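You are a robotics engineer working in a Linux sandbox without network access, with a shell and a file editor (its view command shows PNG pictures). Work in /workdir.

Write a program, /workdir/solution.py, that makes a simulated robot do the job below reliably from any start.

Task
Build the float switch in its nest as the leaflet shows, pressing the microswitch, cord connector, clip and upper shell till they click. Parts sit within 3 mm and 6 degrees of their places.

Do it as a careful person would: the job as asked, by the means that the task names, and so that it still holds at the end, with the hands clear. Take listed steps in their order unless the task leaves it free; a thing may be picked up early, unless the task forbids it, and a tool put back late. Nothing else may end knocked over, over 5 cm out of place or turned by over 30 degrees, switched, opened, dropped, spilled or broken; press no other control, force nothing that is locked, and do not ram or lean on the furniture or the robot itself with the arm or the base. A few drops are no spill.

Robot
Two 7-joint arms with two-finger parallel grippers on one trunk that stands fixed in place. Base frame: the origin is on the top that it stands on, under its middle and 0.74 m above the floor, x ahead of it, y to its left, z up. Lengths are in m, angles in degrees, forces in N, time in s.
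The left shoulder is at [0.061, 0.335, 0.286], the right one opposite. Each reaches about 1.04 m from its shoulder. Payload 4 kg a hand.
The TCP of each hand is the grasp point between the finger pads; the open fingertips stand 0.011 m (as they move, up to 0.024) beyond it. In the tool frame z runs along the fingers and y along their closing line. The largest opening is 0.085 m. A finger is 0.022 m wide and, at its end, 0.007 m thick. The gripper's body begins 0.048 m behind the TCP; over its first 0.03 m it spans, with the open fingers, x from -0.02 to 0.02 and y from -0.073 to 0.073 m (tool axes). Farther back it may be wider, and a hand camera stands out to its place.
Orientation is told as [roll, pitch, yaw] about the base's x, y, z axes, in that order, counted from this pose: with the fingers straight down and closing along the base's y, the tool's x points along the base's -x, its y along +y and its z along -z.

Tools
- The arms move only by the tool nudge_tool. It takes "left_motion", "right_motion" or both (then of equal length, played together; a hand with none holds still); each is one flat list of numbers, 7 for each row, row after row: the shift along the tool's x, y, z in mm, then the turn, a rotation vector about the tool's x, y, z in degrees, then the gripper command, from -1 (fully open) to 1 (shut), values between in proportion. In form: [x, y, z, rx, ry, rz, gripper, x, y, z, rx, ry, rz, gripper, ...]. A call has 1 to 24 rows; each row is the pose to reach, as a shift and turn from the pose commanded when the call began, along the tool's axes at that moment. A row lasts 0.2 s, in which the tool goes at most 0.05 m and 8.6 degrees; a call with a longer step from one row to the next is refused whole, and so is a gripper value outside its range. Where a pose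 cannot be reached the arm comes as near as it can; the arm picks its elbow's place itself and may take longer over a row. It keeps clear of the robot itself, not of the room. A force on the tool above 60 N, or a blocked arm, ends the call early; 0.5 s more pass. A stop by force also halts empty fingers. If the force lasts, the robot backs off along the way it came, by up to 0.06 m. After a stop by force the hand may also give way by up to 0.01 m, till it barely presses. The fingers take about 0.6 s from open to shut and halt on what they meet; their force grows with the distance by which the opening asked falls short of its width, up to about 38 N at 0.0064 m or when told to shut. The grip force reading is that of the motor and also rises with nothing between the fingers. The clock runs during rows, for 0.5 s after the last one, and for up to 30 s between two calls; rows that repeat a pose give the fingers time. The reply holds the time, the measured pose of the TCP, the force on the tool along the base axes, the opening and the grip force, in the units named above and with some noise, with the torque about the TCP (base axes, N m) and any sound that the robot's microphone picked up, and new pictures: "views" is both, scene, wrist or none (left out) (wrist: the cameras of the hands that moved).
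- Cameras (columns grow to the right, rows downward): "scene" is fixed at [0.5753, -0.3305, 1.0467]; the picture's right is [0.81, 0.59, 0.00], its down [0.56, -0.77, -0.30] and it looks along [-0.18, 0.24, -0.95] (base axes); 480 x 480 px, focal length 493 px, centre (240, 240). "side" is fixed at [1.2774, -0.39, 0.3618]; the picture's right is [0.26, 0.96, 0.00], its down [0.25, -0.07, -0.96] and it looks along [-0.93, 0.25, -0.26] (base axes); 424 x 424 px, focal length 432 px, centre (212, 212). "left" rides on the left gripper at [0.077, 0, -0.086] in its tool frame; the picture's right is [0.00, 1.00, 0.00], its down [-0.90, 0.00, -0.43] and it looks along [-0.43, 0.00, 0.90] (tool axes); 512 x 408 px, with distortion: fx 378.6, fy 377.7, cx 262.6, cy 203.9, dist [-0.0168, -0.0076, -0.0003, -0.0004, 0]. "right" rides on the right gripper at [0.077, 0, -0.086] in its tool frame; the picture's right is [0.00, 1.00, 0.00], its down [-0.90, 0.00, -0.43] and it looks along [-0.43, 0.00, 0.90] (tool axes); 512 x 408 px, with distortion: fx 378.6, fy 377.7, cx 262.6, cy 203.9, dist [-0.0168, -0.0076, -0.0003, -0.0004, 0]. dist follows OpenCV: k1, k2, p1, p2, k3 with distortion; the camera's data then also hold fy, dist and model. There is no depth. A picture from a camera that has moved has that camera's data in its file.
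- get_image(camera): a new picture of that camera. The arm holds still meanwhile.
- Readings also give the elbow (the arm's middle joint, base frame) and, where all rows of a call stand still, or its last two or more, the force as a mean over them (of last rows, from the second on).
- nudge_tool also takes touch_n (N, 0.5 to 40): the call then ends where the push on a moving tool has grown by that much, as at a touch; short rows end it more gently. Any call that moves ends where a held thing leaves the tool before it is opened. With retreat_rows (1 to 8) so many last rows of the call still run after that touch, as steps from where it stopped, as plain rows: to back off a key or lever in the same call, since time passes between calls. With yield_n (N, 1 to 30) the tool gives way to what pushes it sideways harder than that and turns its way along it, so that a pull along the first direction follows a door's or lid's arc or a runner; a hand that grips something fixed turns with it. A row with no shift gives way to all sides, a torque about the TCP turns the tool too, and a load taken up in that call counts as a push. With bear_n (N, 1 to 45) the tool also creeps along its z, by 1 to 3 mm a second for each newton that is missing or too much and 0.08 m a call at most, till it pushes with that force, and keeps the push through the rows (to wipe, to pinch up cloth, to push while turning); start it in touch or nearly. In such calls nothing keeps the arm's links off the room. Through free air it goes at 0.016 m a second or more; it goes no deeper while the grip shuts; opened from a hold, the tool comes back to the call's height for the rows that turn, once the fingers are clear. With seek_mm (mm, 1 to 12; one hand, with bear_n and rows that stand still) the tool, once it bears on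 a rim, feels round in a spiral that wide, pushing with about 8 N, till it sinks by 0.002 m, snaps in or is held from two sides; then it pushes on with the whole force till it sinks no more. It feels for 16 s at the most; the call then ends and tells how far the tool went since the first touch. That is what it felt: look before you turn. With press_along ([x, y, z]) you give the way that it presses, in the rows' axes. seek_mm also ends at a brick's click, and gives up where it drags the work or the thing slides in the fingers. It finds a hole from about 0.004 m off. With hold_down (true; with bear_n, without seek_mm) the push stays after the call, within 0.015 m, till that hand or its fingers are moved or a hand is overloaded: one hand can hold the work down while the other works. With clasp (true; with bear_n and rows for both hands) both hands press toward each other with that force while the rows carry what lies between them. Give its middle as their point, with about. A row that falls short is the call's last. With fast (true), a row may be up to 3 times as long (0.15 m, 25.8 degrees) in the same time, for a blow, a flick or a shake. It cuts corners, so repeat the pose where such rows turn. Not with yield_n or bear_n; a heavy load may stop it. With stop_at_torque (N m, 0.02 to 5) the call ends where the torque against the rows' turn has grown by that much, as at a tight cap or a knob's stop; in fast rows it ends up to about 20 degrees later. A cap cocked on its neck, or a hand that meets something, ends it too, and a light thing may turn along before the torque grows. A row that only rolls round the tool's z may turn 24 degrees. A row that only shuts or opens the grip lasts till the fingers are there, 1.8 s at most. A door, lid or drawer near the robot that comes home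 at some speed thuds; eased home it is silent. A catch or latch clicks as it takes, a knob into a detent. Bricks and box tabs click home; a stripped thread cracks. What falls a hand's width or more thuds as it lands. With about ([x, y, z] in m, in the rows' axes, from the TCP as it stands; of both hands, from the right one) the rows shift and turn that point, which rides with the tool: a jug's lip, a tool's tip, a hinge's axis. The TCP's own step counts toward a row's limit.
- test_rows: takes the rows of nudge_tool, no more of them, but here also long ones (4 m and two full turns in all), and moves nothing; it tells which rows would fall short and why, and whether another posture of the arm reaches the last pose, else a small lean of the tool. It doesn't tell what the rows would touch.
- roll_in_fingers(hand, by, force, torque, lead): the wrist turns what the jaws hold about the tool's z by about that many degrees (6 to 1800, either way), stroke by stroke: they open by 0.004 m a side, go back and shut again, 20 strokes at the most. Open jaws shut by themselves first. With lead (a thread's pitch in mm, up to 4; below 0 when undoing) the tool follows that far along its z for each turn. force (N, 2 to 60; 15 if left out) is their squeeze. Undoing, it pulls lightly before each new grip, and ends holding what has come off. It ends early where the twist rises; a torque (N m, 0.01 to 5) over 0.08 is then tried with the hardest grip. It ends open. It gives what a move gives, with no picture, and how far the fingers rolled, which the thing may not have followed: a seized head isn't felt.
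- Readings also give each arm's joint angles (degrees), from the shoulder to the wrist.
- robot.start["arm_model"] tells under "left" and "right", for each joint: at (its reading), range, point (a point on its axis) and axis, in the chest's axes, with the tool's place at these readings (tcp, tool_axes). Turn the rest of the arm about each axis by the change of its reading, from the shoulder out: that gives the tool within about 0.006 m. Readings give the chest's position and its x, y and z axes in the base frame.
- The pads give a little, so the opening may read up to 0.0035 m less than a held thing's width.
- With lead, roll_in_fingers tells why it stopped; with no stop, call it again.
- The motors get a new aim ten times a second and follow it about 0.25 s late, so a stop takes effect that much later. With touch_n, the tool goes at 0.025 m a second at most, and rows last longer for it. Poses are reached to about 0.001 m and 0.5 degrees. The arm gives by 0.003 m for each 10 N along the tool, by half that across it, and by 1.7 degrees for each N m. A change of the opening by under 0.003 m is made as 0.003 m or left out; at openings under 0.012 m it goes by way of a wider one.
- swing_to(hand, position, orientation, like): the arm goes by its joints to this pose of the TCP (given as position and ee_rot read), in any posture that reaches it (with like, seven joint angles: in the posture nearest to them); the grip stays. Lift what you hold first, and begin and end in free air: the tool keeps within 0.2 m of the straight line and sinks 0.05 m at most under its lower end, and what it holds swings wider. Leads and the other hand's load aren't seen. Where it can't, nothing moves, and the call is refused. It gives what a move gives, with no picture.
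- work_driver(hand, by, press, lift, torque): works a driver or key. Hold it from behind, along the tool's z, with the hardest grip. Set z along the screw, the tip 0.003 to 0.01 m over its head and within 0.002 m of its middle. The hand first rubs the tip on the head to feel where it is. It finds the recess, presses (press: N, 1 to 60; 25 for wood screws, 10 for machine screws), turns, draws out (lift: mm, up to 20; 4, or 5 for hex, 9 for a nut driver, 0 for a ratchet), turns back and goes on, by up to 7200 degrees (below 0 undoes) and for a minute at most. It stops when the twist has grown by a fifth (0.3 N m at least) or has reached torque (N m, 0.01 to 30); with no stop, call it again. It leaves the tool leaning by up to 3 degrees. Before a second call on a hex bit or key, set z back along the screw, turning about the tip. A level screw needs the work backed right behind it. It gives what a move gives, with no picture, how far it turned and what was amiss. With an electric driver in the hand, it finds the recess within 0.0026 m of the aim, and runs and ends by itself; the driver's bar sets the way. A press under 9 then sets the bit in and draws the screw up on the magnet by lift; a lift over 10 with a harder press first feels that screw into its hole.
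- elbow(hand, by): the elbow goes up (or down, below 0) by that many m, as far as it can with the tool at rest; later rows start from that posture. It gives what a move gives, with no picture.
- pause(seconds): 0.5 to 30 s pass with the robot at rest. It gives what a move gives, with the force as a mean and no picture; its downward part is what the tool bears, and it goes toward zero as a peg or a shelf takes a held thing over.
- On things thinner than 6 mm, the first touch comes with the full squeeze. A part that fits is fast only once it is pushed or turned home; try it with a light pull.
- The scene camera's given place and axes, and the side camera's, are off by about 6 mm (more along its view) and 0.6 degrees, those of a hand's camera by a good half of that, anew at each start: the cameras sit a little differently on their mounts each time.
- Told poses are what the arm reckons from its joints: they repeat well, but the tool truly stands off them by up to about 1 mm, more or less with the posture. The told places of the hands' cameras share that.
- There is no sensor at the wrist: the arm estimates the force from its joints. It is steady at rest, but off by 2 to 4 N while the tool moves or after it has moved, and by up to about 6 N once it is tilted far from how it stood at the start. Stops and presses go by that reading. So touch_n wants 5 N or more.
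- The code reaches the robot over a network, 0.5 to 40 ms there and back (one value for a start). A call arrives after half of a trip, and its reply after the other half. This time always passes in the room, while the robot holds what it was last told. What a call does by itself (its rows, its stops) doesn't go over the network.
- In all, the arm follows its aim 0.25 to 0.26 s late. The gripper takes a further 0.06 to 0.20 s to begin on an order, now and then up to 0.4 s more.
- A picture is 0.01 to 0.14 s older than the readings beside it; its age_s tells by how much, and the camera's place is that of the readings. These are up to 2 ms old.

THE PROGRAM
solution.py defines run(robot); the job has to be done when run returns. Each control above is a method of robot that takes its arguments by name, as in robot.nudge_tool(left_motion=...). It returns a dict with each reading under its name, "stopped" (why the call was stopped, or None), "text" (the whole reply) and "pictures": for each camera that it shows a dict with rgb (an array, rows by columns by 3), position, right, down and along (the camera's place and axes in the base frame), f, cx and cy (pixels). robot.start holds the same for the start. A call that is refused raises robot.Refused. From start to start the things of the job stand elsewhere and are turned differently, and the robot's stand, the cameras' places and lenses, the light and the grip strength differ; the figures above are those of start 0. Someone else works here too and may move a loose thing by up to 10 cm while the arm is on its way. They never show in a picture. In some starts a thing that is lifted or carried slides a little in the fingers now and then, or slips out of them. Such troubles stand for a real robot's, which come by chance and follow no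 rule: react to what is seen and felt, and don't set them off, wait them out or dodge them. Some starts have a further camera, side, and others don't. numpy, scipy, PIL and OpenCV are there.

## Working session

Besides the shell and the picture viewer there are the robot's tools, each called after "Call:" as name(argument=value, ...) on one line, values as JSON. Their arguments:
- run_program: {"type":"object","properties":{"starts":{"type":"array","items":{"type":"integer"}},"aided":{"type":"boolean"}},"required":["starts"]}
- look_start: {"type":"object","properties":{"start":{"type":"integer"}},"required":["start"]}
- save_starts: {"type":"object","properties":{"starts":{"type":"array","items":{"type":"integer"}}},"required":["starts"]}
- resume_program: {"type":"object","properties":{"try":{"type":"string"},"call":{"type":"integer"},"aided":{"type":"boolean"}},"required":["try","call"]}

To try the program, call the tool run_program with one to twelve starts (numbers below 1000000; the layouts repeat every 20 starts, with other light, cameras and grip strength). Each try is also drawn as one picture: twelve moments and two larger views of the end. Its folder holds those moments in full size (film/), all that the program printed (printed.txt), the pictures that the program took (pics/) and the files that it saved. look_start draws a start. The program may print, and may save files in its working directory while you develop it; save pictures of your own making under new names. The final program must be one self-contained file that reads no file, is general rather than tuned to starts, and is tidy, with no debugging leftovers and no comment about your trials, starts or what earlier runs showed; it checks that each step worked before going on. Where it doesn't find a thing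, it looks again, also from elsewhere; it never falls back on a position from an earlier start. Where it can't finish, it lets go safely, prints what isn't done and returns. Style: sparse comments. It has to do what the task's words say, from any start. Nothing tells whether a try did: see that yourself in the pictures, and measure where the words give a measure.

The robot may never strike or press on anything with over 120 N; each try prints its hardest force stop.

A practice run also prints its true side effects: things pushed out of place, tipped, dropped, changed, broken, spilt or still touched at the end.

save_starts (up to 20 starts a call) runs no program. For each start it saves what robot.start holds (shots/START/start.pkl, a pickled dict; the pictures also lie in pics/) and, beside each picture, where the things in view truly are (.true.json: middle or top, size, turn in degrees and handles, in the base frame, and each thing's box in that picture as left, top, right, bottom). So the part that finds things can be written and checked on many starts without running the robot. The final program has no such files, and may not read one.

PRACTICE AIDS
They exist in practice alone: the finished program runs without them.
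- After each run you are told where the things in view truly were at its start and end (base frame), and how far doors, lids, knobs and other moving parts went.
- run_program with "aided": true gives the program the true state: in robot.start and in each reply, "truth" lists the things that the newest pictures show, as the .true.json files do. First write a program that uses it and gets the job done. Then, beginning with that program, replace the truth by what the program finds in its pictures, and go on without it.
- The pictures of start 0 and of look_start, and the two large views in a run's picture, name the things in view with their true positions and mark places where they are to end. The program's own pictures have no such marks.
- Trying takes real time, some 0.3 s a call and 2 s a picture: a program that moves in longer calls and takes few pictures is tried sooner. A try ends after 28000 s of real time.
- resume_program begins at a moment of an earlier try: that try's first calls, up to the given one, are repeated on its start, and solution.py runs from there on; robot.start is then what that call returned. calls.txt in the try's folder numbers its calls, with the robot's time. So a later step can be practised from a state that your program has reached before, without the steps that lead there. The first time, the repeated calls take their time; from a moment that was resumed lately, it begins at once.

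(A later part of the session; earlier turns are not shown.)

```bash
cd /workdir && cat src/60_build.py
```

```text
# ---------------------------------------------------------------- handling

# The fingers come down a stand's z and close along its y. Lie is how the part is to be set down; None means fitted.
Grip = collections.namedtuple('Grip', 'pose stand width top height limit tilt lie')
Grasp = collections.namedtuple('Grasp', 'cost arm posture rest grip hold opening')
TILTS = sorted(itertools.product(range(-56, 57, 8), range(-18, 19, 6)), key=lambda t: abs(t[0]) + 2.5 * abs(t[1]))
LEANS = range(0, 61, 15)
SEATED = 0.0035
WIDEST = 0.07
BENT = 32  # an elbow angle that leaves some reach to spare
STEPS = 16


class Load:
    """A part in the fingers, with its pose in the tool; another pose has to fit proof times better to be believed."""

    def __init__(self, part, grip, pose):
        self.part, self.width, self.lie, self.pose, self.skew = part, grip.width, grip.lie, pose, np.eye(4)
        self.pads, self.picked = shift(z=tip_reach(grip.width) - 0.004), grip.pose
        self.slide, self.proof, self.landings = np.eye(4), 1.33, 0

    def measure(self, view, guesses, others=()):
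        """The pose as a picture alone has it, and the share of the edges found."""
        sigma = (2, 0.3, 2, 0.3, 0.1 if self.part.round else 5, 0.7)
        pads = view.tool @ self.pads
        T, share = best_of(fit([view], self.part.model, view.tool @ T, sigma, pads, others) for T in guesses)
        return inv(view.tool) @ T, share

    def follow(self, view, others):
        """Measures it again, with the skew of the first such measurement taken out; tells whether it has slid."""
        model, was = self.part.model, self.skew @ self.pose
        _, kept = fit([view], model, view.tool @ was, (0.1,) * 6, others=others, spreads=(1, 1))
        swung = [view.tool @ self.pads @ turn(y=a) @ inv(self.pads) @ was
                 for a in ([0] if self.part.round else range(-32, 33, 4))]
        hits = [inv(view.tool) @ T for _, T in ranked(matches(view, model, swung, 0.008, others, level=False))[:3]]
        sunk = [shift(z=z * MM) @ inv(slide) @ was for slide in (np.eye(4), self.slide) for z in range(-1, 4)]
        now, share = self.measure(view, sunk + [shift(y=(was - T)[1, 3]) @ T for T in hits], others)
        moved = np.percentile(np.abs(np.r_[0, Edges(view, model, view.tool @ was, 0).moved(view.tool @ now)]), 90)
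        note('in hand', pose_text(inv(was) @ now), 'kept', kept, 'free', share, 'px', moved, view.arm.width)  # dbg
        slid = share > max(self.proof * kept, 0.3) and moved > 1.2
        if slid:
            note('SLID', pose_text(inv(was) @ now), 'kept', kept, 'free', share, 'px', moved, truth_text(view.arm.cell, self.part))  # dbg
            self.pose, self.slide, self.proof = inv(self.skew) @ now, now @ inv(was), min(self.proof, 1.15)
        return slid


def stand_in(part, across, up):
    """A frame under a part's middle with y and z along two directions in it, and the part's width and height there."""
    R = frame(np.array([np.cross(across, up), across, up]).T)
    pts = apply(inv(R), part.model.vertices)
    low, high = pts.min(0), pts.max(0)
    return R @ shift(*(low + high)[:2] / 2, low[2]), *(high - low)[1:]


def grips(part, pose):
    """Groups of grips on a part, the best group first."""
    poses = [pose @ turn(z=spin) for spin in (part.turns if part.round else [0])]
    usual, sky = (shift(part.grip_x), part.width, part.model.high[2]), pose[2, :3]
    if on_bench(pose):
        yield [Grip(T, *usual, part.grip_z, part.grip_limit, (0, 0), None) for T in poses]
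    if lean(pose) < 45:
        for tilt in TILTS:
            yield [Grip(T, *usual, 0.004, part.grip_limit, tilt, np.eye(4)) for T in poses]
        ways = [] if part.round else [(axis, UP) for axis in np.eye(3)[:2]]
    else:
        axis = np.cross(sky, UP) if lean(pose) < 150 else np.cross(sky, [0, 1, 0] if part.radius < 0.035 else [1, 0, 0])
        ways = [(unit(axis), sky), (np.cross(unit(axis), sky), sky)]
        stand, width, top = stand_in(part, *ways[0])
        for by in (lean(pose) if lean(pose) < 100 else lean(pose) - 90) - np.array([0, 12, 24]):
            yield [Grip(pose, stand, width, top, 0.001, top / 2, (tilt, 0), inv(stand @ turn(y=by)))
                   for tilt in range(0, 61, 6) if abs(by - tilt) <= 60 and width < WIDEST]
    for tilt in TILTS:
        stands = [stand_in(part, *way) for way in ways]
        yield [Grip(pose, stand, width, top, 0.001, top - 0.003, tilt, inv(stand))
               for stand, width, top in stands if width < WIDEST]


class Builder:
    """Takes up the parts and fits them, one after the other."""

    def __init__(self, robot):
        self.cell, self.shunned = Cell(robot), []

    def holds(self, grip, relief):
        """The tool's poses in a grip's stand that keep the hand off everything else, with an opening and a cost."""
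        reach, stand = tip_reach(grip.width), grip.pose @ grip.stand
        for flip in (0, 180):
            # From over its narrow end, a shell hides the nest from the camera.
            blind = flip and grip.width > 0.05
            tip = turn(x=grip.tilt[1], y=grip.tilt[0]) @ turn(z=flip) @ DOWN
            for spare, along in ((0.016, 0), (0.008, 0), (0.008, -0.004), (0.008, 0.004)):
                hold = shift(along, 0, grip.height) @ tip @ shift(z=-reach)
                hand = np.vstack([finger_points(grip.width), finger_points(grip.width + spare), HAND_POINTS])
                hold = shift(z=max(0, 0.001 - relief.room(apply(stand @ hold, hand)))) @ hold
                pads = apply(hold, [(x, s * grip.width / 2, reach) for s in SIDES for x in (-0.006, 0.006)])
                if pads[:, 2].reshape(2, 2).min(1).max() <= grip.limit:
                    yield hold, grip.width + spare, 0.5 * (spare < 0.016) + 0.5 * (along != 0) + 3 * blind
                    break

    def grasps(self, part, group, relief, margin=MARGIN):
        cell = self.cell
        for grip in group:
            for (hold, opening, cost), arm in itertools.product(self.holds(grip, relief), cell.arms):
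                q, strain, rest = cell.reach(arm, self.column(grip.pose @ grip.stand @ hold), opening, margin)
                if q is None:
                    continue
                cost += strain + np.abs(q - arm.joints).max() / 200
                if grip.lie is None:
                    ends = self.deliveries(arm, part, inv(grip.stand @ hold), q)
                    cost += min((end[0] for end in ends), default=math.inf)
                else:
                    set_down = grip.lie @ grip.stand @ hold
                    tips, hand = (apply(set_down, pts)[:, 2].min() for pts in (finger_points(grip.width), HAND_POINTS))
                    cost += math.inf if hand < tips + 0.004 else abs(lean(set_down @ DOWN) - lean(hold @ DOWN)) / 30
                if cost < math.inf:
                    yield Grasp(cost, arm, q, rest, grip, hold, opening)

    def deliveries(self, arm, part, held, start):
        """Ways to bring a held part over its place: cost, posture, the other arm's rest, its pose in the tool."""
        for held in (held, held @ turn(z=180))[:len(part.turns)]:
            q, cost, rest = self.cell.reach(arm, self.column(self.cell.home(part) @ inv(held)), part.width + 0.01)
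            if q is not None:
                yield cost + np.abs(q - start).max() / 200, q, rest, held

    def column(self, T):
        """A pose of the tool with the one above it from which it is approached."""
        return [shift(z=max(self.cell.headroom() + 0.035 - T[2, 3], 0.03)) @ T, T]

    def choose_grasp(self, part):
        """The best grasp; after each miss, the next best. Tight ones come last."""
        relief = self.cell.relief(part)
        grasps = (grasp for margin in (MARGIN, 0) for group in grips(part, part.pose)
                  for grasp in sorted(self.grasps(part, group, relief, margin), key=lambda grasp: grasp.cost))
        options = list(itertools.islice(grasps, part.misses + 1))
        if not options:
            body = apply(part.pose, part.model.vertices)
            part.lose(part.spot)
            if body[:, 2].min() < 0.003 and not part.round:
                self.drag(part, body, relief)
            raise Trouble(f'no hand could grip the {part.name} where it lay')
        return options[-1]

    def pulls(self, part, body, relief):
        """Shifts over free bench that take a part away from the robot's feet, toward the nest if they can."""
        feet = np.array([(0, 0), *(arm.chain.foot for arm in self.cell.arms)])
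        outward = part.spot - self.cell.nest[:3, 3]
        for pull in sorted(level(circle(0, 0, 0.05, 12), 0), key=lambda pull: pull @ outward):
            before, after = (np.linalg.norm(feet - p[:2], axis=1).min() for p in (part.spot, part.spot + pull))
            swept = np.vstack([body + share * pull for share in (0.3, 0.65, 1)])
            if after > min(before + 0.03, 0.15) and not relief.under(swept).any():
                yield pull

    def drags(self, part, body, relief):
        """Ways for shut fingers that lean along a pull to come down on a part: arm, posture, rest, poses, pull."""
        cell, top = self.cell, body[:, 2].max()
        hand = np.vstack([finger_points(0), HAND_POINTS])
        pulls = self.pulls(part, body, relief)
        for tilt, pull, yaw, arm in itertools.product(LEANS, pulls, (0, 180, 90, 270), cell.arms):
            tool = turn(y=tilt, z=math.degrees(math.atan2(pull[1], pull[0]))) @ turn(z=yaw) @ DOWN
            tips = apply(tool, level(oblong(-0.01, 0.01, -0.006, 0.006), tip_reach(0)))
            tool = shift(*part.spot - tips[tips[:, 2] < tips[:, 2].min() + MM].mean(0)) @ tool
            poses = [shift(*share * pull + z * UP) @ tool
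                     for share, z in ((1, cell.headroom()), (0, top + 0.008), (0, 0.002), (1, 0.002))]
            if all(relief.room(apply(T, hand)) > 0 for T in poses):
                q, _, rest = cell.reach(arm, poses, 0)
                if q is not None:
                    yield arm, q, rest, poses[1:3], pull

    def drag(self, part, body, relief):
        """Draws a part into the open under the fingertips, if there is a way."""
        for arm, q, rest, (over, under), pull in itertools.islice(self.drags(part, body, relief), 1):
            note('drag', arm.side, pose_text(over @ DOWN), pull / MM)  # dbg
            arm.open(0)
            self.cell.bring(arm, q, rest)
            arm.approach(over)
            arm.feel(shift(z=-0.002) @ under)
            note('drag touch', pose_text(arm.pose @ DOWN), arm.read('contact_force'))  # dbg
            arm.play([shift(*share * pull - MM * UP) @ arm.aim for share in (0, 1)], 0.003, touch_n=14)
            note('drag end', pose_text(arm.pose @ DOWN), arm.read('contact_force'))  # dbg
            part.spot = part.spot + pull
            arm.rise((over - arm.aim)[2, 3], pace=0.002)

    def pick(self, part):
        """Lifts a part from where it was found; gives the arm."""
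        cell = self.cell
        _, arm, posture, rest, grip, hold, opening = self.choose_grasp(part)
        note('grasp', grip.tilt, grip.lie is None, arm.side, 'width', grip.width, 'lie', None if grip.lie is None else lean(grip.lie))  # dbg
        part.pose, misses = grip.pose, part.misses
        part.misses += 1
        cell.bring(arm, posture, rest)
        arm.open(opening)
        cell.track(arm.look(), part, 0.006)
        above = grip.top + 0.006 - apply(hold, finger_points(opening))[:, 2].min()
        arm.approach(part.pose @ grip.stand @ shift(z=above) @ hold)
        cell.track(arm.look(), part, 0.003)
        free = arm.play([part.pose @ grip.stand @ hold], 0.002, touch_n=7)
        if free:
            arm.open(0)
        if not free or abs(arm.width - grip.width) > (0.0035 if grip.lie is None else 0.0075):
            arm.open(opening)
            part.lose(part.spot)
            raise Trouble(f'the fingers did not close on the {part.name}')
        view = arm.look()
        middle = grip.stand @ shift(z=grip.top / 2)
        centred = inv(view.tool) @ part.pose @ middle
        centred[1, 3] = 0
        sigma = (1, 0.5, 0.2, 0.5 + abs(grip.tilt[1]) / 2, 0.5, 0.1 if part.round else 3)
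        T, _ = fit([view], part.model, view.tool @ centred @ inv(middle), sigma, view.tool @ centred, cell.covers())
        load = arm.load = Load(part, grip._replace(width=arm.width), inv(view.tool) @ T)
        load.skew = load.measure(view, [load.pose], cell.covers())[0] @ inv(load.pose)
        note('gripped', pose_text(T), _, 'width', arm.width, 'in hand', pose_text(grip.stand @ hold @ load.pose))  # dbg
        part.pose, part.spot, part.loose = None, None, part.press is not None
        arm.rise_clear()
        part.astray, part.misses = False, misses * (grip.lie is None)
        self.watch(arm)
        return arm

    def watch(self, arm):
        """Looks whether a part that is to be fitted has slid in the fingers."""
        if arm.load.lie is None:
            arm.load.follow(arm.look(), self.cell.covers())

    def free_places(self, part, relief):
        """Spots of clear bench round the nest."""
        cell = self.cell
        for chart in cell.charts:
            odd, seen = chart.band(chart.odd, 0, part.radius + 0.02)
            for spot in chart.pts[::12, ::12][((odd[..., 0] < 0.01) & (seen > 0.98))[::12, ::12]] * [1, 1, 0]:
                around = level(np.vstack([circle(*spot[:2], r) for r in np.linspace(0.01, part.radius + 0.025, 5)]), 0)
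                if (np.linalg.norm(spot - cell.nest[:3, 3]) < 0.3 and not relief.under(around).any()
                        and all(np.linalg.norm(spot - used) > berth for used, berth in self.shunned)):
                    yield spot

    def resting_place(self, arm):
        """A pose on the bench from which the held part can be taken well, and the way there."""
        cell, load, part = self.cell, arm.load, arm.load.part
        relief = cell.relief(part)
        lies = [part.model.resting(T) for T in (np.eye(4) if load.lie is None else load.lie, load.picked)]
        spots = sorted(self.free_places(part, relief),
                       key=lambda p: np.linalg.norm(p - arm.pose[:3, 3]) + np.linalg.norm(p - cell.nest[:3, 3]) / 2)
        for lie, limit, spot, yaw in itertools.product(lies, (1.5, 4, math.inf), spots[:120], (0, 180, 90, 270)):
            pose = shift(*spot) @ turn(z=heading(cell.nest) + yaw) @ lie
            q, cost, rest = cell.reach(arm, self.column(pose @ inv(load.pose)), load.width + 0.01)
            if cost < limit and relief.room(apply(pose @ inv(load.pose), HAND_POINTS)) > 0:
                grasps = self.grasps(part, next(grips(part, pose)), relief)
                if limit > 4 or any(grasp.cost + cost < limit + 1 and grasp.posture[3] > BENT for grasp in grasps):
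                    return pose, q, rest
        raise Trouble(f'no room for the {part.name}')

    def set_down(self, arm):
        """Puts the held part on the bench."""
        cell, load, part = self.cell, arm.load, arm.load.part
        pose, q, rest = self.resting_place(arm)
        note('set down at', pose_text(pose))  # dbg
        spot = apply(pose, part.model.middle) * [1, 1, 0]
        self.shunned.append((spot, 0.06))
        cell.bring(arm, q, rest)
        self.watch(arm)
        load.landings += 1
        tips = max(0, -apply(pose @ inv(load.pose), finger_points(load.width))[:, 2].min())
        arm.approach(shift(z=tips + 0.012) @ pose @ inv(load.pose))
        self.watch(arm)
        arm.feel(*(shift(z=z) @ pose @ inv(load.pose) for z in (tips + 0.006, -0.002)))
        early = (arm.pose @ load.pose - pose)[2, 3] > tips + 0.005
        if early and load.landings < 2:
            raise Trouble(f'something lies under the {part.name}')
        self.shunned[-1] = spot, 0.015
        arm.open(load.width + 0.012)
        part.spot, part.top, part.astray = spot, pose[:3, 2], early or load.lie is not None

    def proud(self, part, pose):
        """How far the highest corner of a part's foot stands above its place."""
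        (x0, y0, _), (x1, y1, _) = part.model.low, part.model.high
        return apply(pose, level(oblong(x0, x1, y0, y1) * 0.9, 0))[:, 2].max() - self.cell.home(part)[2, 3]

    def insert(self, arm):
        """Lowers the held part into its place and lets go of it there."""
        cell, load, part = self.cell, arm.load, arm.load.part
        options = list(self.deliveries(arm, part, load.pose, arm.joints))
        if not options:
            raise Trouble(f'the {part.name} is held the wrong way for the nest')
        _, q, rest, load.pose = min(options, key=lambda option: option[0])
        cell.bring(arm, q, rest)
        above = cell.top() + 0.003 - cell.home(part)[2, 3]
        for dx, dy in ((0, 0), (0, 0), (0, -0.7), (0, 0.7), (0.7, 0), (-0.7, 0), (1.4, 0), (-1.4, 0)):
            for look in range(4):
                view = arm.look()
                slid = load.follow(view, cell.covers())
                cell.update(view)
                goal = cell.home(part) @ shift(dx * MM, dy * MM)
                note('hover error', pose_text(inv(goal) @ view.tool @ load.pose))  # dbg
                arm.approach(goal @ shift(part.way[0, 0], 0, above) @ inv(load.pose))
                if look and not slid:
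                    break
            clicks = cell.clicks
            arm.feel(*(goal @ shift(x, 0, z) @ inv(load.pose) for x, z in part.way))
            self.watch(arm)
            proud = self.proud(part, arm.pose @ load.pose)
            note('down', pose_text(inv(goal) @ arm.pose @ load.pose), arm.read('contact_force'), 'proud', proud / MM)  # dbg
            part.loose &= cell.clicks == clicks
            if proud < SEATED + max(part.release, 0) or cell.clicks > clicks:
                break
            load.proof = 1.1
            arm.rise(above - proud + 0.005)
        else:
            part.misses += 1
            raise Trouble(f'the {part.name} does not go in')
        arm.open(load.width + 0.007)
        part.pose = cell.home(part)
        cell.built.append(part)
        arm.rise(0.035)
        self.inspect(arm.look(), part)

    def inspect(self, view, part):
        """Checks that a part sits in its place, if need be from a second side."""
        cell = self.cell
        if not cell.sits(view, part) and not cell.sits(cell.look_into(part, after=view), part):
            cell.built.remove(part)
            part.lose(part.pose[:3, 3])
            raise Trouble(f'the {part.name} does not sit in its place')

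    def finish(self, arm, part):
        if part.loose:
            arm.open(0)
            (self.roll if part.round else self.press)(arm, part)

    def roll(self, arm, part):
        """Rolls the ball toward its place under the fingertips, which go twice as far and keep off the striker."""
        home = self.cell.home(part)
        at = (inv(home) @ part.pose)[0, 3]
        by = np.clip(-at, -0.004, 0.004)
        tool = arm.fingertips_at(apply(home, (min(at - by / 2, 0.0045), 0, part.model.high[2])))
        arm.approach(shift(z=0.004) @ tool)
        arm.feel(shift(z=-0.002) @ tool)
        note('roll', at / MM, pose_text(inv(tool) @ arm.pose), arm.read('contact_force'))  # dbg
        arm.play([shift(*2 * by * home[:3, 0]) @ arm.aim], 0.0005)
        arm.rise(0.005, pace=0.0005)
        arm.rise(0.03)
        arm.open(0.06)

    def press(self, arm, part):
        """Pushes a part down with the fingertips, harder and harder, till it clicks."""
        cell, clicks = self.cell, self.cell.clicks
        tool = arm.fingertips_at(apply(part.pose, part.press))
        # The arm gives outward under load. The slant cancels that and keeps the loose parts from being jerked about.
        way = -UP - 0.35 * unit(np.r_[tool[:2, 3] - arm.chain.foot, 0]) - 0.1 * cell.nest[:3, 0]
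        arm.approach(shift(*-0.007 * way) @ tool)
        idle = arm.read('contact_force')[2]
        with contextlib.suppress(Trouble):
            arm.feel(shift(*0.004 * way) @ tool)
            note('press touch', pose_text(inv(tool) @ arm.pose), arm.read('contact_force'))  # dbg
            for depth in np.arange(0.01, 0.05, 0.003):
                if cell.clicks > clicks or arm.read('contact_force')[2] - idle > 50:
                    break
                arm.play([shift(*depth * way) @ tool], 0.003)
                note('push', depth, arm.read('contact_force'), pose_text(inv(tool) @ arm.pose))  # dbg
        part.loose = cell.clicks == clicks
        arm.play([shift(*-0.004 * way) @ tool], 0.005)
        arm.rise(0.03)
        arm.open(0.06)
        if part.loose:
            self.take_out(arm, part)

    def take_out(self, arm, part):
        """Puts a part that does not click back on the bench; one that could be upside down is taken to be so."""
        self.inspect(arm.look(), part)
        self.cell.built.remove(part)
        part.spot, part.astray = part.pose[:3, 3] * [1, 1, 0], True
        if part.flip is not None:
            part.pose = part.pose @ part.flip
        note('TROUBLE no click', part.name)  # dbg
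        self.set_down(self.pick(part))

    def clear_away(self, arm):
        """Sets down a part that has been in the nest, and checks the loose part that it may have moved there."""
        self.set_down(arm)
        for part in self.cell.built[-1:]:
            if part.press is None:
                self.inspect(self.cell.look_into(part), part)

    def step(self, part):
        """Takes a part one step toward being fitted, from whatever state things are in."""
        cell = self.cell
        holder = next((arm for arm in cell.arms if arm.load), None)
        if holder:
            self.clear_away(holder)
        elif part in cell.built:
            view = cell.look_into(part)
            self.inspect(view, part)
            self.finish(view.arm, part)
        else:
            cell.find(part)
            if cell.in_place(part, part.pose):
                part.pose, part.astray = cell.home(part), False
                cell.built.append(part)
                return
            in_nest = np.linalg.norm(part.spot - cell.nest[:3, 3]) < 0.06
            arm = self.pick(part)
            if arm.load.lie is None:
                self.insert(arm)
                self.finish(arm, part)
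            elif in_nest:
                self.clear_away(arm)
            else:
                self.set_down(arm)

    def undone(self):
        return [part for part in self.cell.parts if part.loose or part not in self.cell.built]

    def attempt(self, action, *arguments):
        try:
            action(*arguments)
            return True
        except (Trouble, ValueError, self.cell.robot.Refused) as trouble:
            note('TROUBLE', repr(trouble), self.cell.last['time'], len(self.cell.robot.log))  # dbg
            print(f'Trouble: {trouble}')
            return False

    def let_go(self, arm):
        """Lowers what the hand holds till it touches, and opens."""
        arm.feel(shift(z=0.01 - arm.pose[2, 3]) @ arm.aim)
        arm.open(arm.load.width + 0.012)

    def withdraw(self):
        for arm in self.cell.arms:
            if arm.load and not self.attempt(self.set_down, arm) and arm.load:
                self.attempt(self.let_go, arm)
        for arm in sorted(self.cell.arms, key=lambda arm: arm.pose[2, 3]):
            self.attempt(arm.park)

    def build(self):
        if self.attempt(self.cell.survey) or self.attempt(self.cell.survey):
            while self.undone() and (part := self.undone()[0]).steps < STEPS:
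                note('=====', part.name, self.cell.last['time'], len(self.cell.robot.log))  # dbg
                part.steps += 1
                self.attempt(self.step, part)

    def run(self):
        try:
            self.build()
        finally:
            self.withdraw()
        if self.undone():
            print('Not done:', ', '.join(part.name for part in self.undone()))
        else:
            print('The float switch is built.')
            note('ALL DONE')  # dbg


def run(robot):
    Builder(robot).run()
```

```bash
cd /workdir && cat src/40_arm.py; cat tools/build.py; cat tools/rep.py; cat tools/x_fresh.py
```

```text
# ---------------------------------------------------------------- arms

def hand_spheres(opening):
    """Spheres (x, y, z, radius in the tool frame) that cover the gripper and its cameras."""
    half = opening / 2
    rows = [(0, 0, -0.125, 0.045), (0, 0, -0.08, 0.043), (0.077, 0, -0.092, 0.028), (0.05, 0, -0.12, 0.025),
            (0.05, 0.025, -0.165, 0.032), (0.05, -0.025, -0.165, 0.032), (-0.05, 0, -0.11, 0.028)]
    for s in (-1, 1):
        rows += [(0, s * (half + 0.005), 0.005, 0.013), (0, s * (half + 0.012), -0.02, 0.017),
                 (0, s * (half * 0.5 + 0.033), -0.055, 0.022)]
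    return np.array(rows)


HAND_POINTS = np.vstack([sphere[:3] + sphere[3] * unit(np.array(list(itertools.product((-1, 0, 1), repeat=3))))
                         for sphere in hand_spheres(0)[:7]])
MAST = np.array([(0, 0, 0.03, 0.06), (0.055, 0, 0.09, 0.04), (-0.08, 0, 0.1, 0.05)]
                + [(-0.005 - 0.2 * z, 0, z, 0.035) for z in np.arange(0.1, 0.7, 0.04)])
HEAD = np.array([(-0.1, 0, 0.72, 0.11)])
MARGIN = 0.008


def gap(a, b):
    """Least distance between two sets of spheres."""
    return (np.linalg.norm(a[:, None, :3] - b[None, :, :3], axis=2) - a[:, None, 3] - b[None, :, 3]).min()


class Chain:
    """Kinematics of one arm in the base frame."""

    def __init__(self, start, side):
        m = start['arm_model'][side]
        chest = frame(np.array(start['chest axes'], float).T, start['chest position'])
        self.mirror = 1 if side == 'right' else -1
        self.at = np.array(m['at'], float)
        self.low, self.high = np.array(m['range'], float).T
        self.point = apply(chest, m['point'])
        self.axis = unit(np.array(m['axis'], float) @ chest[:3, :3].T)
        self.tool = chest @ frame(Rotation.from_matrix(np.array(m['tool_axes']).T).as_matrix(), m['tcp'])
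        self.K = np.array([np.cross(np.eye(3), a) for a in self.axis])
        self.K2 = self.K @ self.K
        self.foot = self.point[0, :2]

    def forward(self, q):
        a = np.radians(q - self.at)[:, None, None]
        steps = np.eye(3) + np.sin(a) * self.K + (1 - np.cos(a)) * self.K2
        R, t = np.eye(3), np.zeros(3)
        pts, axes = np.empty((7, 3)), np.empty((7, 3))
        for i in range(7):
            pts[i], axes[i] = R @ self.point[i] + t, R @ self.axis[i]
            R = R @ steps[i]
            t = pts[i] - R @ self.point[i]
        return frame(R, t) @ self.tool, pts, axes

    def solve(self, T, swivel=0.0, seed=None):
        """Elbow-up joint angles for a tool pose, with the third joint at swivel; None if out of reach."""
        wrist = T[:3, 3] - 0.3095 * T[:3, 2]
        out = wrist - [*self.foot, self.point[1, 2]]
        span = np.linalg.norm(out)
        if not 0.247 < span < 0.728:
            return None
        if seed is None:
            j1 = self.mirror * math.degrees(math.atan2(out[1], out[0]))
            j4 = 180 - math.degrees(math.acos((0.2758 - span ** 2) / 0.2645))
            j2 = math.degrees(math.acos(out[2] / span) - math.acos((0.0783 + span ** 2) / (0.8416 * span)))
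            j7 = wrap(self.mirror * heading(T) - j1)
            seed = [j1, j2, 0, j4, 0, 180 - j2 - j4, j7]
        q = np.array(seed, float)
        free = np.arange(7) != 2
        for _ in range(60):
            q[2] += np.clip(swivel - q[2], -10, 10)
            now, pts, axes = self.forward(q)
            e = np.r_[T[:3, 3] - now[:3, 3], 0.3 * np.radians(rotvec(T @ inv(now)))]
            if np.linalg.norm(e) < 1e-4 and q[2] == swivel:
                q[6] = wrap(q[6])
                return q if self.within(q) else None
            J = np.vstack([np.cross(axes, now[:3, 3] - pts).T, 0.3 * axes.T])[:, free]
            dq = J.T @ np.linalg.solve(J @ J.T + 2e-5 * np.eye(6), e)
            q[free] += np.degrees(dq * min(1, 0.3 / np.abs(dq).max()))
        return None

    def within(self, q):
        """Whether a posture keeps off the joints' limits and off a straight wrist, where the elbow swings about."""
        margin = np.array([5, 5, 5, 1, 5, 3, 8])
        return bool(np.all(q > self.low + margin) and np.all(q < self.high - margin) and q[5] > 15)

    def spheres(self, q, opening=0.085):
        """Spheres over the base, the links and the hand, and the tool's pose."""
        T, pts, _ = self.forward(q)
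        base = np.array([(*self.foot, z, 0.055) for z in np.arange(0.03, 0.32, 0.045)])
        links = [np.c_[np.linspace(pts[a], pts[b], n)[1:], np.full(n - 1, r)]
                 for a, b, n, r in ((1, 3, 9, 0.058), (3, 5, 8, 0.053), (5, 6, 5, 0.046))]
        hand = hand_spheres(opening)
        hand[:, :3] = apply(T, hand[:, :3])
        return base, np.vstack(links), hand, T


class Arm:
    """One arm: its readings, its camera, straight moves of the tool and planned swings."""

    def __init__(self, cell, side):
        self.cell, self.side = cell, side
        self.chain = Chain(cell.robot.start, side)
        self.command, self.load = -1.0, None
        self.mount, self.calibrated = np.eye(4), False
        self.offset, self.stray, self.gaps, self.lift = np.zeros(3), np.eye(4), [], 0.0
        self.aim = self.pose
        self.register(cell.robot.start['pictures'][side])

    def read(self, key):
        return np.array(self.cell.last[f'{self.side}_{key}'], float)

    @property
    def pose(self):
        return shift(*self.read('position') - self.offset) @ turn(*self.read('ee_rot')) @ DOWN

    @property
    def joints(self):
        return self.read('joint angles')

    @property
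    def width(self):
        return float(self.read('width'))

    @property
    def other(self):
        return next(a for a in self.cell.arms if a is not self)

    def register(self, picture):
        """Splits what the told TCP and the told camera disagree by into an offset in the room and one on the hand."""
        tool = told_pose(picture) @ inv(CAMERA)
        self.gaps.append(np.c_[np.eye(3), tool[:3, :3], self.read('position') - tool[:3, 3]])
        # While the hand points down, the two can't be told apart in height; the one in the room is small.
        height = np.clip(np.array(self.gaps)[:, 2, 6].mean(), -0.0003, 0.0012)
        prior = np.diag([0.15, 0.15, 10, 0.3, 0.3, 0.1]) @ np.c_[np.eye(6), [0, 0, height, 0, 0, 0]]
        rows = np.vstack([prior, *self.gaps])
        offset, on_hand = np.split(np.linalg.lstsq(rows[:, :6], rows[:, 6], rcond=None)[0], 2)
        offset = offset - self.lift * UP
        self.aim = shift(*self.offset - offset) @ self.aim
        self.offset, self.stray = offset, inv(CAMERA) @ shift(*on_hand) @ CAMERA

    def correct(self, by):
        """From now on the hand is taken to stand higher by so much."""
        self.lift, self.offset, self.aim = self.lift + by, self.offset - by * UP, shift(z=by) @ self.aim

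    def look(self):
        picture = self.cell.robot.get_image(camera=self.side)['pictures'][self.side]
        self.register(picture)
        return View(picture, self)

    def calibrate(self):
        """Finds how the camera sits on the hand from its pictures of the finger pads."""
        found = []
        for width in (0.07, 0.055, 0.04, 0.025, 0.06, 0.045, 0.03):
            self.open(width)
            view, pads = self.look(), pad_model(self.width)
            view.fingers = view.fingers[:0]
            hits = matches(view, pads, [view.tool @ shift(z=z * MM) for z in range(-27, 28, 3)], 0.016, level=False)
            T, share = best_of(fit([view], pads, T, (5, 5, 5, 0.35, 0.35, 0.35), view.tool,
                                   spreads=(4, 3, 2, 1.3, 1, 0.8, 0.8)) for _, T in ranked(hits)[:3])
            mount = inv(CAMERA) @ inv(T) @ view.pose
            note('mount', self.side, mount[:3, 3] / MM, rotvec(mount), share)  # dbg
            if share > 0.45:
                found.append(np.r_[mount[:3, 3], np.radians(rotvec(mount))])
            if len(found) == 4:
                self.mount, self.calibrated = twist(np.median(found, axis=0)), True
                return
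        raise Trouble(f'the {self.side} camera does not show its fingers')

    def check(self):
        stopped = self.cell.last['stopped']
        halted = stopped and 'as was asked' not in stopped
        if halted:
            self.aim = self.pose
        if self.load and self.width < max(self.load.width - 0.005, 0.002):
            part, self.load = self.load.part, None
            part.lose(apply(self.pose, (0, 0, 0.02)))
            raise Trouble(f'the {part.name} slipped out of the fingers')
        if halted:
            raise Trouble(stopped)

    def arrive(self):
        """In free air the commanded pose, which rows count from, is near the measured one."""
        off = inv(self.aim) @ self.pose
        if np.linalg.norm(off[:3, 3]) > 0.0018 or np.linalg.norm(rotvec(off)) > 0.9:
            note('NOTE resync', pose_text(off))  # dbg
            self.aim = self.pose

    def rows(self, poses, **options):
        """Plays poses of the tool; tells whether it ran to the end rather than stopping at a touch."""
        steps = [inv(self.aim) @ T for T in poses]
        flat = [float(v) for D in steps for v in (*D[:3, 3] / MM, *rotvec(D), self.command)]
        stopped = self.cell.call('nudge_tool', **{f'{self.side}_motion': flat}, **options)['stopped']
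        passed = [self.aim] + self.through(poses, 0.0001) if stopped else poses[-1:]
        here = self.pose[:3, 3]
        self.aim = min(passed, key=lambda T: np.linalg.norm(T[:3, 3] - here))
        self.check()
        return not stopped

    def through(self, poses, pace):
        """Poses at most a pace apart that lead from the commanded one through some others."""
        steps = []
        for a, b in zip([self.aim, *poses], poses):
            D = inv(a) @ b
            v = np.r_[D[:3, 3], np.radians(rotvec(D))]
            n = max(1, math.ceil(np.linalg.norm(v[:3]) / pace), math.ceil(np.linalg.norm(v[3:]) / 0.1))
            steps += [a @ twist(v * i / n) for i in range(1, n + 1)]
        return steps

    def play(self, poses, pace, **options):
        steps = self.through(poses, pace) + [poses[-1]]
        return all(self.rows(steps[i:i + 24], **options) for i in range(0, len(steps), 24))

    def rise(self, by, pace=0.02):
        self.play([shift(z=by) @ self.aim], pace)
        self.arrive()

    def rise_clear(self):
        """Takes the fingers and what they hold above everything on the bench."""
        pts = [finger_points(self.width)]
        if self.load:
            pts.append(apply(self.load.pose, self.load.part.model.vertices))
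        short = self.cell.headroom() - apply(self.pose, np.vstack(pts))[:, 2].min()
        if short > 0.004:
            self.rise(short)

    def approach(self, T):
        """Goes to a pose through what should be free air."""
        if not self.play([T], 0.005, touch_n=9):
            raise Trouble(f'the {self.side} hand met something on its way')
        self.arrive()

    def feel(self, *poses):
        """Goes slowly through some poses and stops at a touch; tells whether it got to the end."""
        return self.play(poses, 0.001, touch_n=7)

    def fingertips_at(self, point):
        """The pose, headed as now, in which the shut fingers point straight down at a point and touch it."""
        return shift(*point + tip_reach(0) * UP) @ turn(z=heading(self.pose @ DOWN)) @ DOWN

    def open(self, width):
        self.command, self.load = float(np.clip(1 - width / 0.0425, -1, 1)), None
        self.rows([self.aim] * 2)

    def clearance(self, q, opening=0.085, others=None):
        """Least distance of the arm in a posture from the room, the mast and the other arm."""
        base, links, hand, _ = self.chain.spheres(q, opening)
        body = np.vstack([links, hand])
        others = self.other.joints if others is None else others
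        fixed = np.vstack([MAST, HEAD, *self.other.chain.spheres(others)[:3]])
        return min(gap(body, fixed), gap(hand, base), self.cell.room_gap(body))

    def path_clear(self, a, b, floor, opening, need):
        n = max(2, int(np.abs(b - a)[:6].max() / 3), int(abs(b[6] - a[6]) / 12))
        for q in np.linspace(a, b, n + 1)[1:]:
            if self.chain.forward(q)[0][2, 3] < floor or self.clearance(q, opening) < need:
                return False
        return True

    def level_path(self, a, b):
        """Postures between two others that keep the tool's height as on a straight line."""
        za, zb = (self.chain.forward(q)[0][2, 3] for q in (a, b))
        mid = (a + b) / 2
        T = self.chain.forward(mid)[0]
        sag = T[2, 3] - (za + zb) / 2
        if abs(sag) < 0.006 + 0.15 * abs(za - zb) or max(abs(a[2]), abs(b[2])) > 50:
            return [b]
        q = self.chain.solve(shift(z=-sag) @ T, mid[2], mid)
        return [b] if q is None else self.level_path(a, q) + self.level_path(q, b)

    def route(self, goal, opening):
        start = self.joints
        ends = [self.chain.forward(q)[0] for q in (start, goal)]
        floor = min(T[2, 3] for T in ends) - 0.012
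        need = min(0.012, self.clearance(start, opening) - 0.003, self.clearance(goal, opening) - 0.003)

        def through(vias):
            path = [start]
            for q in [*vias, goal]:
                path += self.level_path(path[-1], q)
            ok = all(self.path_clear(a, b, floor, opening, need) for a, b in zip(path, path[1:]))
            return path[1:] if ok else None

        path = through([])
        if path:
            return path
        rng = np.random.default_rng(0)
        for draw in range(400):
            spread = 0.04 + draw * 0.0008
            vias = []
            for share in ([rng.uniform(0.2, 0.8)] if draw % 3 == 0 else [rng.uniform(0, 0.3), rng.uniform(0.7, 1)]):
                q = start + share * (goal - start)
                p = self.chain.forward(q)[0][:3, 3] + rng.normal(size=3) * spread * [1, 1, 0]
                p[2] = max(p[2], floor + 0.012) + max(0, rng.normal() * (spread - 0.06))
                via = self.chain.solve(shift(*p) @ DOWN @ turn(z=180), float(np.clip(q[2], -40, 40)))
                if via is None:
                    via = self.chain.solve(shift(*p) @ DOWN @ turn(z=90), float(np.clip(q[2], -40, 40)))
                if via is not None:
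                    via[6] = (start[6] if share < 0.3 else goal[6]) if len(vias) or share < 0.3 else q[6]
                    vias.append(via)
            if vias and all(self.clearance(q, opening) > need for q in vias):
                path = through(vias)
                if path:
                    return path
        raise Trouble(f'no free way for the {self.side} arm')

    def swing(self, q, splits=2):
        """Goes to a posture by the joints; where that is refused, in two halves."""
        T = self.chain.forward(q)[0]
        rpy = Rotation.from_matrix((T @ DOWN)[:3, :3]).as_euler('xyz', degrees=True)
        try:
            self.cell.call('swing_to', hand=self.side, position=(T[:3, 3] + self.offset).tolist(),
                           orientation=rpy.tolist(), like=q.tolist())
        except self.cell.robot.Refused:
            if not splits:
                raise
            self.swing((self.joints + q) / 2, splits - 1)
            return self.swing(q, splits - 1)
        self.aim = T
        self.arrive()
        self.check()

    def posture(self, poses, opening, margin, others):
        """Joint angles for the first pose, with an elbow that suits all of the poses, and a cost."""
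        cost = None
        for swivel in (0, 20, -20, 40, -40):
            qs = []
            for T in poses:
                q = self.chain.solve(T, swivel, qs[-1] if qs else None)
                if q is None or (qs and abs(q[6] - qs[-1][6]) > 90):
                    break
                qs.append(q)
            else:
                room = min(self.clearance(q, opening, others) for q in qs)
                if room > margin:
                    return qs[0], abs(swivel) / 40 + max(0, 0.04 - room) / 0.02
                cost = math.inf
        return None, cost

    def rests(self):
        """Folded postures that hold the hand high."""
        turns = (30, 60, 5) if self.side == 'left' else (-55, -20, 10)
        return [np.array([j1, -6, 0, 66, 0, 108, np.clip(self.joints[6], -150, 150)]) for j1 in turns]

    def go(self, goal):
        if np.abs(goal - self.joints).max() > 1.5:
            self.rise_clear()
            for q in self.route(goal, max(self.width, 0.03)):
                self.swing(q)

    def park(self):
        if self.pose[2, 3] < 0.5:
            self.go(next((q for q in self.rests() if self.clearance(q) > 0.02), self.rests()[0]))


import glob,sys,re
src=''.join(open(f).read() for f in sorted(glob.glob('/workdir/src/*.py')))
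if 'final' in sys.argv:
    src=''.join(l for l in src.splitlines(True) if not l.rstrip().endswith('# dbg'))
else:
    src+=open('/workdir/tools/dbg.py').read()
    for f in sys.argv[1:]: src+=open(f).read()
compile(src,'solution.py','exec')
open('/workdir/solution.py','w').write(src); print(len(src.splitlines()),'lines')
import sys,glob,re
# rep.py first last : one block per run with the unusual lines
a=int(sys.argv[1]); b=int(sys.argv[2]) if len(sys.argv)>2 else a
for d in sorted(glob.glob('/workdir/runs/*')):
    n=int(d.split('/')[-1].split('_')[0])
    if not a<=n<=b: continue
    try: L=open(d+'/notes.txt').read().splitlines()+[l for l in open(d+'/printed.txt').read().splitlines() if not l.startswith(('TROUBLE','ALL','END'))]
    except Exception: continue
    if '>>>>> LIVE' in L: L=L[L.index('>>>>> LIVE'):]
    snaps=sum('heard: snap' in l for l in L)
    print('##',d.split('/')[-1],'DONE' if any('ALL DONE' in l for l in L) else 'NOT DONE','snaps',snaps,[l for l in L if l.startswith('END')][-1:] )
    part=''; last=''; k=0
    for l in L:
        if re.search(r'\] (hardest press.*|stops so far: \d+)$',l) and 'stopped' not in l: continue
        if l.startswith('====='): part=l[6:].rsplit(' ',2)[0]
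        odd=l.startswith(('TROUBLE','SLID','Traceback','set down','NOTE','astray ','   rivals')) or 'Error' in l or (l.startswith('   [') and 'as much as was asked' not in l and 'heard: snap' not in l)
        m=re.search(r'proud (\S+)',l)
        if m and float(m[1])>(8.6 if 'ball' in part and 'steel' in part else 2.3): odd=True
        if l.startswith('grasp') and not l.startswith('grasp (0, 0) True'): odd=True
        if 'astray took' in l: odd=False
        if odd and k<int(sys.argv[3]) if len(sys.argv)>3 else odd and k<25: print('   ',part,':',l.strip()[:170]); k+=1

_run_dbg = run
def run(robot):
    class R:
        Refused = robot.Refused
        def __getattr__(s, k): return getattr(robot, k)
    r = R(); start = dict(robot.pause(seconds=0.5))
    start['pictures'] = {c: robot.get_image(camera=c)['pictures'][c] for c in ('left', 'right')}
    print('arm_model' in robot.start)
    start['arm_model'] = robot.start.get('arm_model') or pickle.load(open('/workdir/runs/100_start220/log.pkl', 'rb'))[0]['arm_model']
    r.start = start
    _run_dbg(r)
```

```bash
cd /workdir && cat src/25_parts.py | sed -n 100,175p; grep -n "=====\|nest moved\|hover error\|^down\|^built" runs/105_start215/notes.txt | sed -n 20,80p | cut -c1-260
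```

```text
        """All the ways in which it can rest on the bench, with its middle over the origin."""
        return [np.eye(4)] if self.round else [turn(z=yaw) @ T for T in self.model.lies for yaw in range(0, 360, 12)]

    def distinct(self, hits, most, apart):
        """The poses of the first hits that differ from each other by some degrees or stand elsewhere."""
        kept, middle = [], np.r_[self.model.middle, 1]
        for _, T in hits[:400]:
            twins = [T] if self.flip is None else [T, T @ self.flip]
            if len(kept) < most and all(min(angle(twin, S) for twin in twins) > apart
                                        or np.linalg.norm((T - S) @ middle) > 0.008 for S in kept):
                kept.append(T)
        return kept

    def mismatch(self, colour, in_nest=False):
        """How far a colour is from its own; in the nest the light is dimmer and bluer."""
        strength, off = np.linalg.norm(self.colour[1:]), colour - self.colour
        slack = np.array([0.09 + 0.25 * strength, 0.015 + 0.22 * strength, 0.015 + 0.22 * strength])
        return (((off - in_nest * np.clip(off, [-0.5, 0, 0], [0, 0, 0.06])) / slack) ** 2).sum(-1)


def leaflet_parts():
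    """The parts in the leaflet's order."""
    return [
        Part('lower shell', Model(lower_shell_solids()), place=(0, 0), release=-2,
             grip=(-24, 6.5, 10), width=52, colour=(-0.3, -0.5, 0.66), core=17),
        Part('microswitch', Model(switch_solids()), place=(23, 10), press=1,
             grip=(0, 5, 6.5), width=28, colour=(-0.42, 0.11, 0.07), core=9),
        Part('cord connector', Model(connector_solids()), place=(56.3, 6), press=-6, way=[(-0.8, 5), (0, 2.5)],
             grip=(8.5, 4, 11), width=16, colour=(-0.18, 0.05, 0.12), core=7),
        Part('ball cage', Model(cage_solids()), place=(-17.8, 4.2), release=-2,
             grip=(0, 10.8, 12), width=27, colour=(0.2, 0.08, 0.04), core=14),
        Part('striker', Model(striker_solids()), place=(2.5, 6.6), way=[(-1.3, 5), (0, 2.5)], release=-2, slack=1.1,
             grip=(-5, 14.5, 15.5), width=18, colour=(-0.25, -0.6, -0.32), core=5),
        Part('steel ball', MirrorBall(9.5), place=(-21, 6.6), release=7.5, slack=1.3, turns=range(0, 180, 20),
             grip=(0, 7, 8.3), width=19, colour=(0.25, 0.07, 0.08), core=5),
        Part('clip', Model(clip_solids()), place=(-17.8, 16), press=0, release=1.5, turns=(0, 180),
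             grip=(0, 5, 11), width=33, colour=(0.1, 0.27, -1.15), core=12),
        Part('upper shell', Model(upper_shell_solids(), seam=13), place=(0, 9.5), press=0,
             way=[(-2.2, 15), (-0.7, 11.5), (-0.7, 5), (0, 2.5)],
             grip=(-24, 6, 15), width=57, colour=(-0.05, 1.0, 0.03), core=17)]


# ---------------------------------------------------------------- the gripper (mm, tool frame)

CAMERA = shift(0.0768, 0, -0.0861) @ turn(y=-25.49) @ turn(z=90)


def tip_reach(width):
    """How far the fingertips stand beyond the TCP at an opening (m)."""
    return math.sqrt(0.05715 ** 2 - (width / 2 - 0.0056) ** 2) - 0.03255


def pad_model(width):
    half, tip = width / 2 / MM, tip_reach(width) / MM
    a = np.radians(range(0, 91, 30))
    side = np.vstack([[(11, tip - 37.5)], np.c_[6 + 5 * np.cos(a), tip - 5 + 5 * np.sin(a)]])
    outline = np.vstack([side, side[::-1] * [-1, 1]])
    return Model([loft([np.insert(outline, 1, y, axis=1) for y in sorted((s * (half + y0), s * (half + y1)))[::-1]])
                  for s in SIDES for y0, y1 in ((0, 1.55), (1.55, 6.6))])


def finger_model(width):
    """Blocks that cover the fingers, to tell what they hide."""
    half, tip = width / 2 / MM, tip_reach(width) / MM
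    return Model([box(-x, x, s * half, s * (half + y), tip - z0, tip - z1) for s in SIDES
                  for x, y, z0, z1 in ((11, 6.6, 38, 0), (8, 15, 45, 6), (14, 42, 75, 39))])


def finger_points(width):
    """Points on the leading faces of the fingers."""
    half, tip = width / 2, tip_reach(width)
    return np.array([(x * MM, s * (half + y * MM), tip - z * MM) for s in SIDES
                     for xs, ys, z in ((11, (0, 6.6), 0), (8, (11, 15), 7), (14, (20, 31, 42), 39))
                     for x in np.linspace(-xs, xs, 5) for y in ys])


88:===== cord connector 257.1 120
100:===== cord connector 307.6 140
111:nest moved (-0.7 0.4 0.5 | -0.0 -0.0 -0.0) 0.83 / lower shell (0.4 -0.2 0.0 | -0.0 -0.0 0.0) 0.77
112:hover error (0.8 -0.6 45.3 | -0.1 -0.1 0.2)
114:nest moved (0.4 -0.1 -0.2 | 0.0 -0.0 0.0) 0.93 / lower shell (0.3 -0.2 0.0 | 0.0 0.0 0.1) 0.75
115:hover error (-0.8 0.1 17.0 | -0.1 -0.1 0.1)
117:down (0.8 -0.3 1.1 | -0.1 -0.1 0.1) [0.2 0.7 2.5] proud 1.123
118:nest moved (-0.1 -0.1 0.2 | -0.0 -0.0 -0.0) 0.92 / lower shell (0.3 -0.2 0.0 | -0.0 0.0 0.1) 0.74
119:built cord connector (0.7 -0.1 0.9 | 0.6 -0.8 -0.0) 0.709 TRUE c(57.7 0.6 14.8) yaw 0 tilt 0 z [0.015, 0.031]
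128:===== ball cage 393.6 178
136:===== ball cage 436.3 193
146:===== ball cage 476.3 213
157:nest moved (-0.6 -0.3 -0.9 | 0.0 0.0 0.3) 0.69 / lower shell (-0.3 -0.1 0.0 | -0.0 -0.0 0.0) 0.69
158:hover error (0.8 -0.6 44.1 | -0.1 0.1 -0.4)
160:nest moved (0.9 0.5 0.8 | 0.0 0.0 -0.3) 0.70 / lower shell (-0.5 -0.1 -0.0 | -0.0 0.0 0.0) 0.70
161:hover error (-0.3 -0.4 20.2 | -0.1 0.2 0.5)
163:down (-0.0 -0.0 -0.8 | -0.1 -0.0 -0.1) [0.4 1.6 3.2] proud -0.748
164:nest moved (0.0 -0.2 -0.3 | 0.0 0.0 -0.0) 0.72 / lower shell (-0.5 -0.1 0.0 | -0.0 0.0 0.2) 0.73 / ball cage (0.1 0.0 0.0 | 0.0 -0.0 -0.1) 0.65
165:built ball cage (-0.1 0.0 0.6 | -0.1 -0.3 -0.1) 0.658 TRUE c(-18.9 0.5 12.2) yaw 0 tilt 0 z [0.012, 0.028]
166:===== striker 521.1 239
174:===== striker 546.7 249
185:nest moved (-0.4 0.1 0.2 | -0.0 0.0 0.1) 0.83 / lower shell (-0.4 -0.2 0.0 | -0.0 0.0 0.1) 0.69 / ball cage (0.1 0.0 0.0 | 0.0 -0.0 0.0) 0.63
186:hover error (0.2 0.3 36.6 | 0.0 -0.1 0.2)
188:nest moved (0.1 -0.1 0.1 | -0.0 0.0 -0.0) 0.86 / lower shell (-0.4 -0.2 0.0 | -0.0 0.0 0.1) 0.68 / ball cage (0.0 0.1 0.0 | -0.0 0.0 0.1) 0.66
189:hover error (-1.1 0.4 18.1 | 0.1 -0.0 -0.3)
191:down (0.6 -0.2 -0.8 | 0.1 -0.1 -0.3) [0.7 2.2 3.4] proud -0.798
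192:nest moved (-0.0 0.2 -0.5 | -0.0 0.0 0.0) 0.82 / lower shell (-0.3 -0.2 -0.0 | -0.0 0.0 0.1) 0.70 / ball cage (0.0 0.0 0.0 | 0.0 -0.0 -0.1) 0.71
193:built striker (0.2 -0.1 0.2 | 0.0 -0.2 0.2) 0.707 TRUE c(2.6 0.3 17.4) yaw -0 tilt 0 z [0.015, 0.035]
194:===== steel ball 591.7 276
202:===== steel ball 621.3 292
212:nest moved (0.2 -0.1 0.6 | -0.0 0.0 -0.0) 0.71 / lower shell (-0.3 -0.2 -0.0 | 0.0 0.0 0.0) 0.70 / ball cage (-0.0 0.1 0.0 | -0.0 -0.0 -0.1) 0.64
213:hover error (-0.5 -0.4 47.3 | -0.0 -0.1 0.1)
215:nest moved (-0.0 -0.1 -0.3 | -0.0 0.0 -0.0) 0.69 / lower shell (-0.5 -0.2 -0.0 | 0.0 0.0 0.1) 0.68 / ball cage (0.0 0.1 0.0 | -0.0 0.0 0.0) 0.67
216:hover error (0.2 -0.2 23.0 | -0.0 -0.1 0.0)
218:down (-0.2 -0.2 7.7 | 0.1 -0.1 -0.0) [0.6 1.2 0.1] proud 7.71
219:nest moved (0.1 0.1 0.0 | 0.0 0.0 -0.0) 0.69 / lower shell (-0.5 -0.1 -0.0 | -0.0 0.0 0.1) 0.71 / ball cage (0.1 0.0 0.0 | 0.0 -0.0 -0.1) 0.70
220:built steel ball (-0.0 0.1 0.0 | -0.0 0.0 -0.0) 0.65 TRUE c(-21.7 0.4 17.1) yaw 15 tilt 0 z [0.015, 0.034]
221:===== clip 661.5 318
229:===== clip 707.6 334
239:nest moved (0.3 -0.4 0.4 | -0.0 -0.0 0.1) 0.83 / lower shell (-0.2 -0.1 0.0 | -0.0 0.0 0.1) 0.49 / ball cage (0.5 0.0 -0.0 | 0.0 0.0 -0.1) 0.67
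240:hover error (-1.1 0.4 41.1 | -0.1 0.2 0.2)
242:nest moved (-0.2 0.2 -0.1 | 0.0 -0.0 -0.0) 0.86 / lower shell (0.2 0.0 -0.0 | -0.0 -0.0 0.0) 0.56 / ball cage (0.6 0.0 0.0 | 0.0 -0.0 -0.2) 0.39
243:hover error (-0.8 -0.3 13.1 | -0.1 0.2 0.3)
245:down (0.2 0.1 1.6 | -0.1 0.2 -0.2) [ 1.1  0.8 -0.2] proud 1.678
246:nest moved (0.1 -0.2 -0.4 | 0.0 -0.0 0.0) 0.87 / lower shell (0.3 0.0 0.0 | -0.0 0.0 0.2) 0.49 / ball cage (0.8 -0.1 -0.0 | 0.0 0.0 -0.2) 0.24
247:built clip (0.8 -0.0 1.7 | -0.1 -1.1 -0.3) 0.704 TRUE c(-17.7 0.8 25.2) yaw 180 tilt 0 z [0.025, 0.041]
255:===== upper shell 770.9 371
263:===== upper shell 804.2 383
273:===== upper shell 859.8 404
283:nest moved (-0.6 0.3 0.5 | 0.0 -0.0 -0.1) 0.65 / lower shell (-0.2 -0.1 -0.0 | 0.0 -0.0 0.2) 0.52 / ball cage (0.6 0.3 0.0 | -0.0 0.0 -0.2) 0.31
284:hover error (1.0 -0.8 55.9 | 0.1 -0.0 -0.2)
286:nest moved (-0.1 0.1 -0.2 | -0.0 0.0 -0.0) 0.72 / lower shell (-0.6 -0.2 -0.0 | 0.0 -0.0 0.3) 0.57 / ball cage (0.5 0.0 0.0 | 0.0 0.0 -0.1) 0.00
287:hover error (-1.8 0.2 25.7 | 0.1 -0.0 -0.2)
289:down (0.8 -0.2 2.4 | 0.1 -0.0 -0.1) [1.5 1.  4.2] proud 2.437
290:nest moved (-0.1 -0.1 -0.2 | -0.0 0.0 0.0) 0.70 / lower shell (-0.6 -0.2 0.0 | 0.0 0.0 0.3) 0.00 / ball cage (0.5 0.0 0.0 | 0.0 0.0 -0.1) 0.00
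291:built upper shell (0.4 0.3 1.5 | -0.0 -0.8 0.2) 0.921 TRUE c(-0.7 1.2 26.1) yaw 1 tilt 0 z [0.019, 0.048]
```

```bash
cd /workdir && cat tools/endt.py; ls runs | tail -75 | tr '\n' ' '; ls runs/101_start240
```

```text
import pickle,glob,sys,numpy as np
for b in sys.argv[1:]:
  for d in sorted(glob.glob('/workdir/runs/%s_*'%b)):
    s,log=pickle.load(open(d+'/log.pkl','rb')); rel={}
    for k,a,o in log:
        t={t['name']:t for t in o.get('truth') or []}
        if 'lower shell' in t:
            y=np.radians(t['lower shell']['yaw']); u=np.array([np.cos(y),np.sin(y),0])
            for n in ('ball cage','striker','steel ball'):
                if n in t:
                    x=(np.array(t[n]['centre'])-t['lower shell']['centre'])@u*1000
                    if np.linalg.norm(np.array(t[n]['centre'])-t['lower shell']['centre'])<0.03 and t[n]['centre'][2]<0.027: rel.setdefault(n,[]).append(x)
    b_=[l for l in open(d+'/notes.txt') if l.startswith('built striker')][-1][14:50]
    print(d[-8:],*['%s first %.1f mean %.1f last %.1f'%(n[-5:],v[0],np.mean(v),v[-1]) for n,v in rel.items()],b_,sep=' | ')
087_start189 087_start190 087_start191 087_start192 087_start193 087_start194 087_start195 088_start188 089_start188 090_start188 091_start188 092_start184 093_start194 094_start191 095_start187 096_start193 097_start196 098_start196 098_start197 098_start198 098_start199 098_start200 098_start201 098_start202 098_start203 098_start204 098_start205 098_start206 098_start207 099_start208 099_start209 099_start210 099_start211 099_start212 099_start213 099_start214 099_start215 099_start216 099_start217 099_start218 099_start219 100_start220 100_start221 100_start222 100_start223 100_start224 100_start225 100_start226 100_start227 100_start228 100_start229 100_start230 100_start231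 101_start232 101_start233 101_start234 101_start235 101_start236 101_start237 101_start238 101_start239 101_start240 101_start241 101_start242 101_start243 102_start240 103_start240 104_start202 104_start204 104_start210 104_start213 105_start200 105_start208 105_start213 105_start215 calls.txt
film
film.png
pics
printed.txt
solution.py
```

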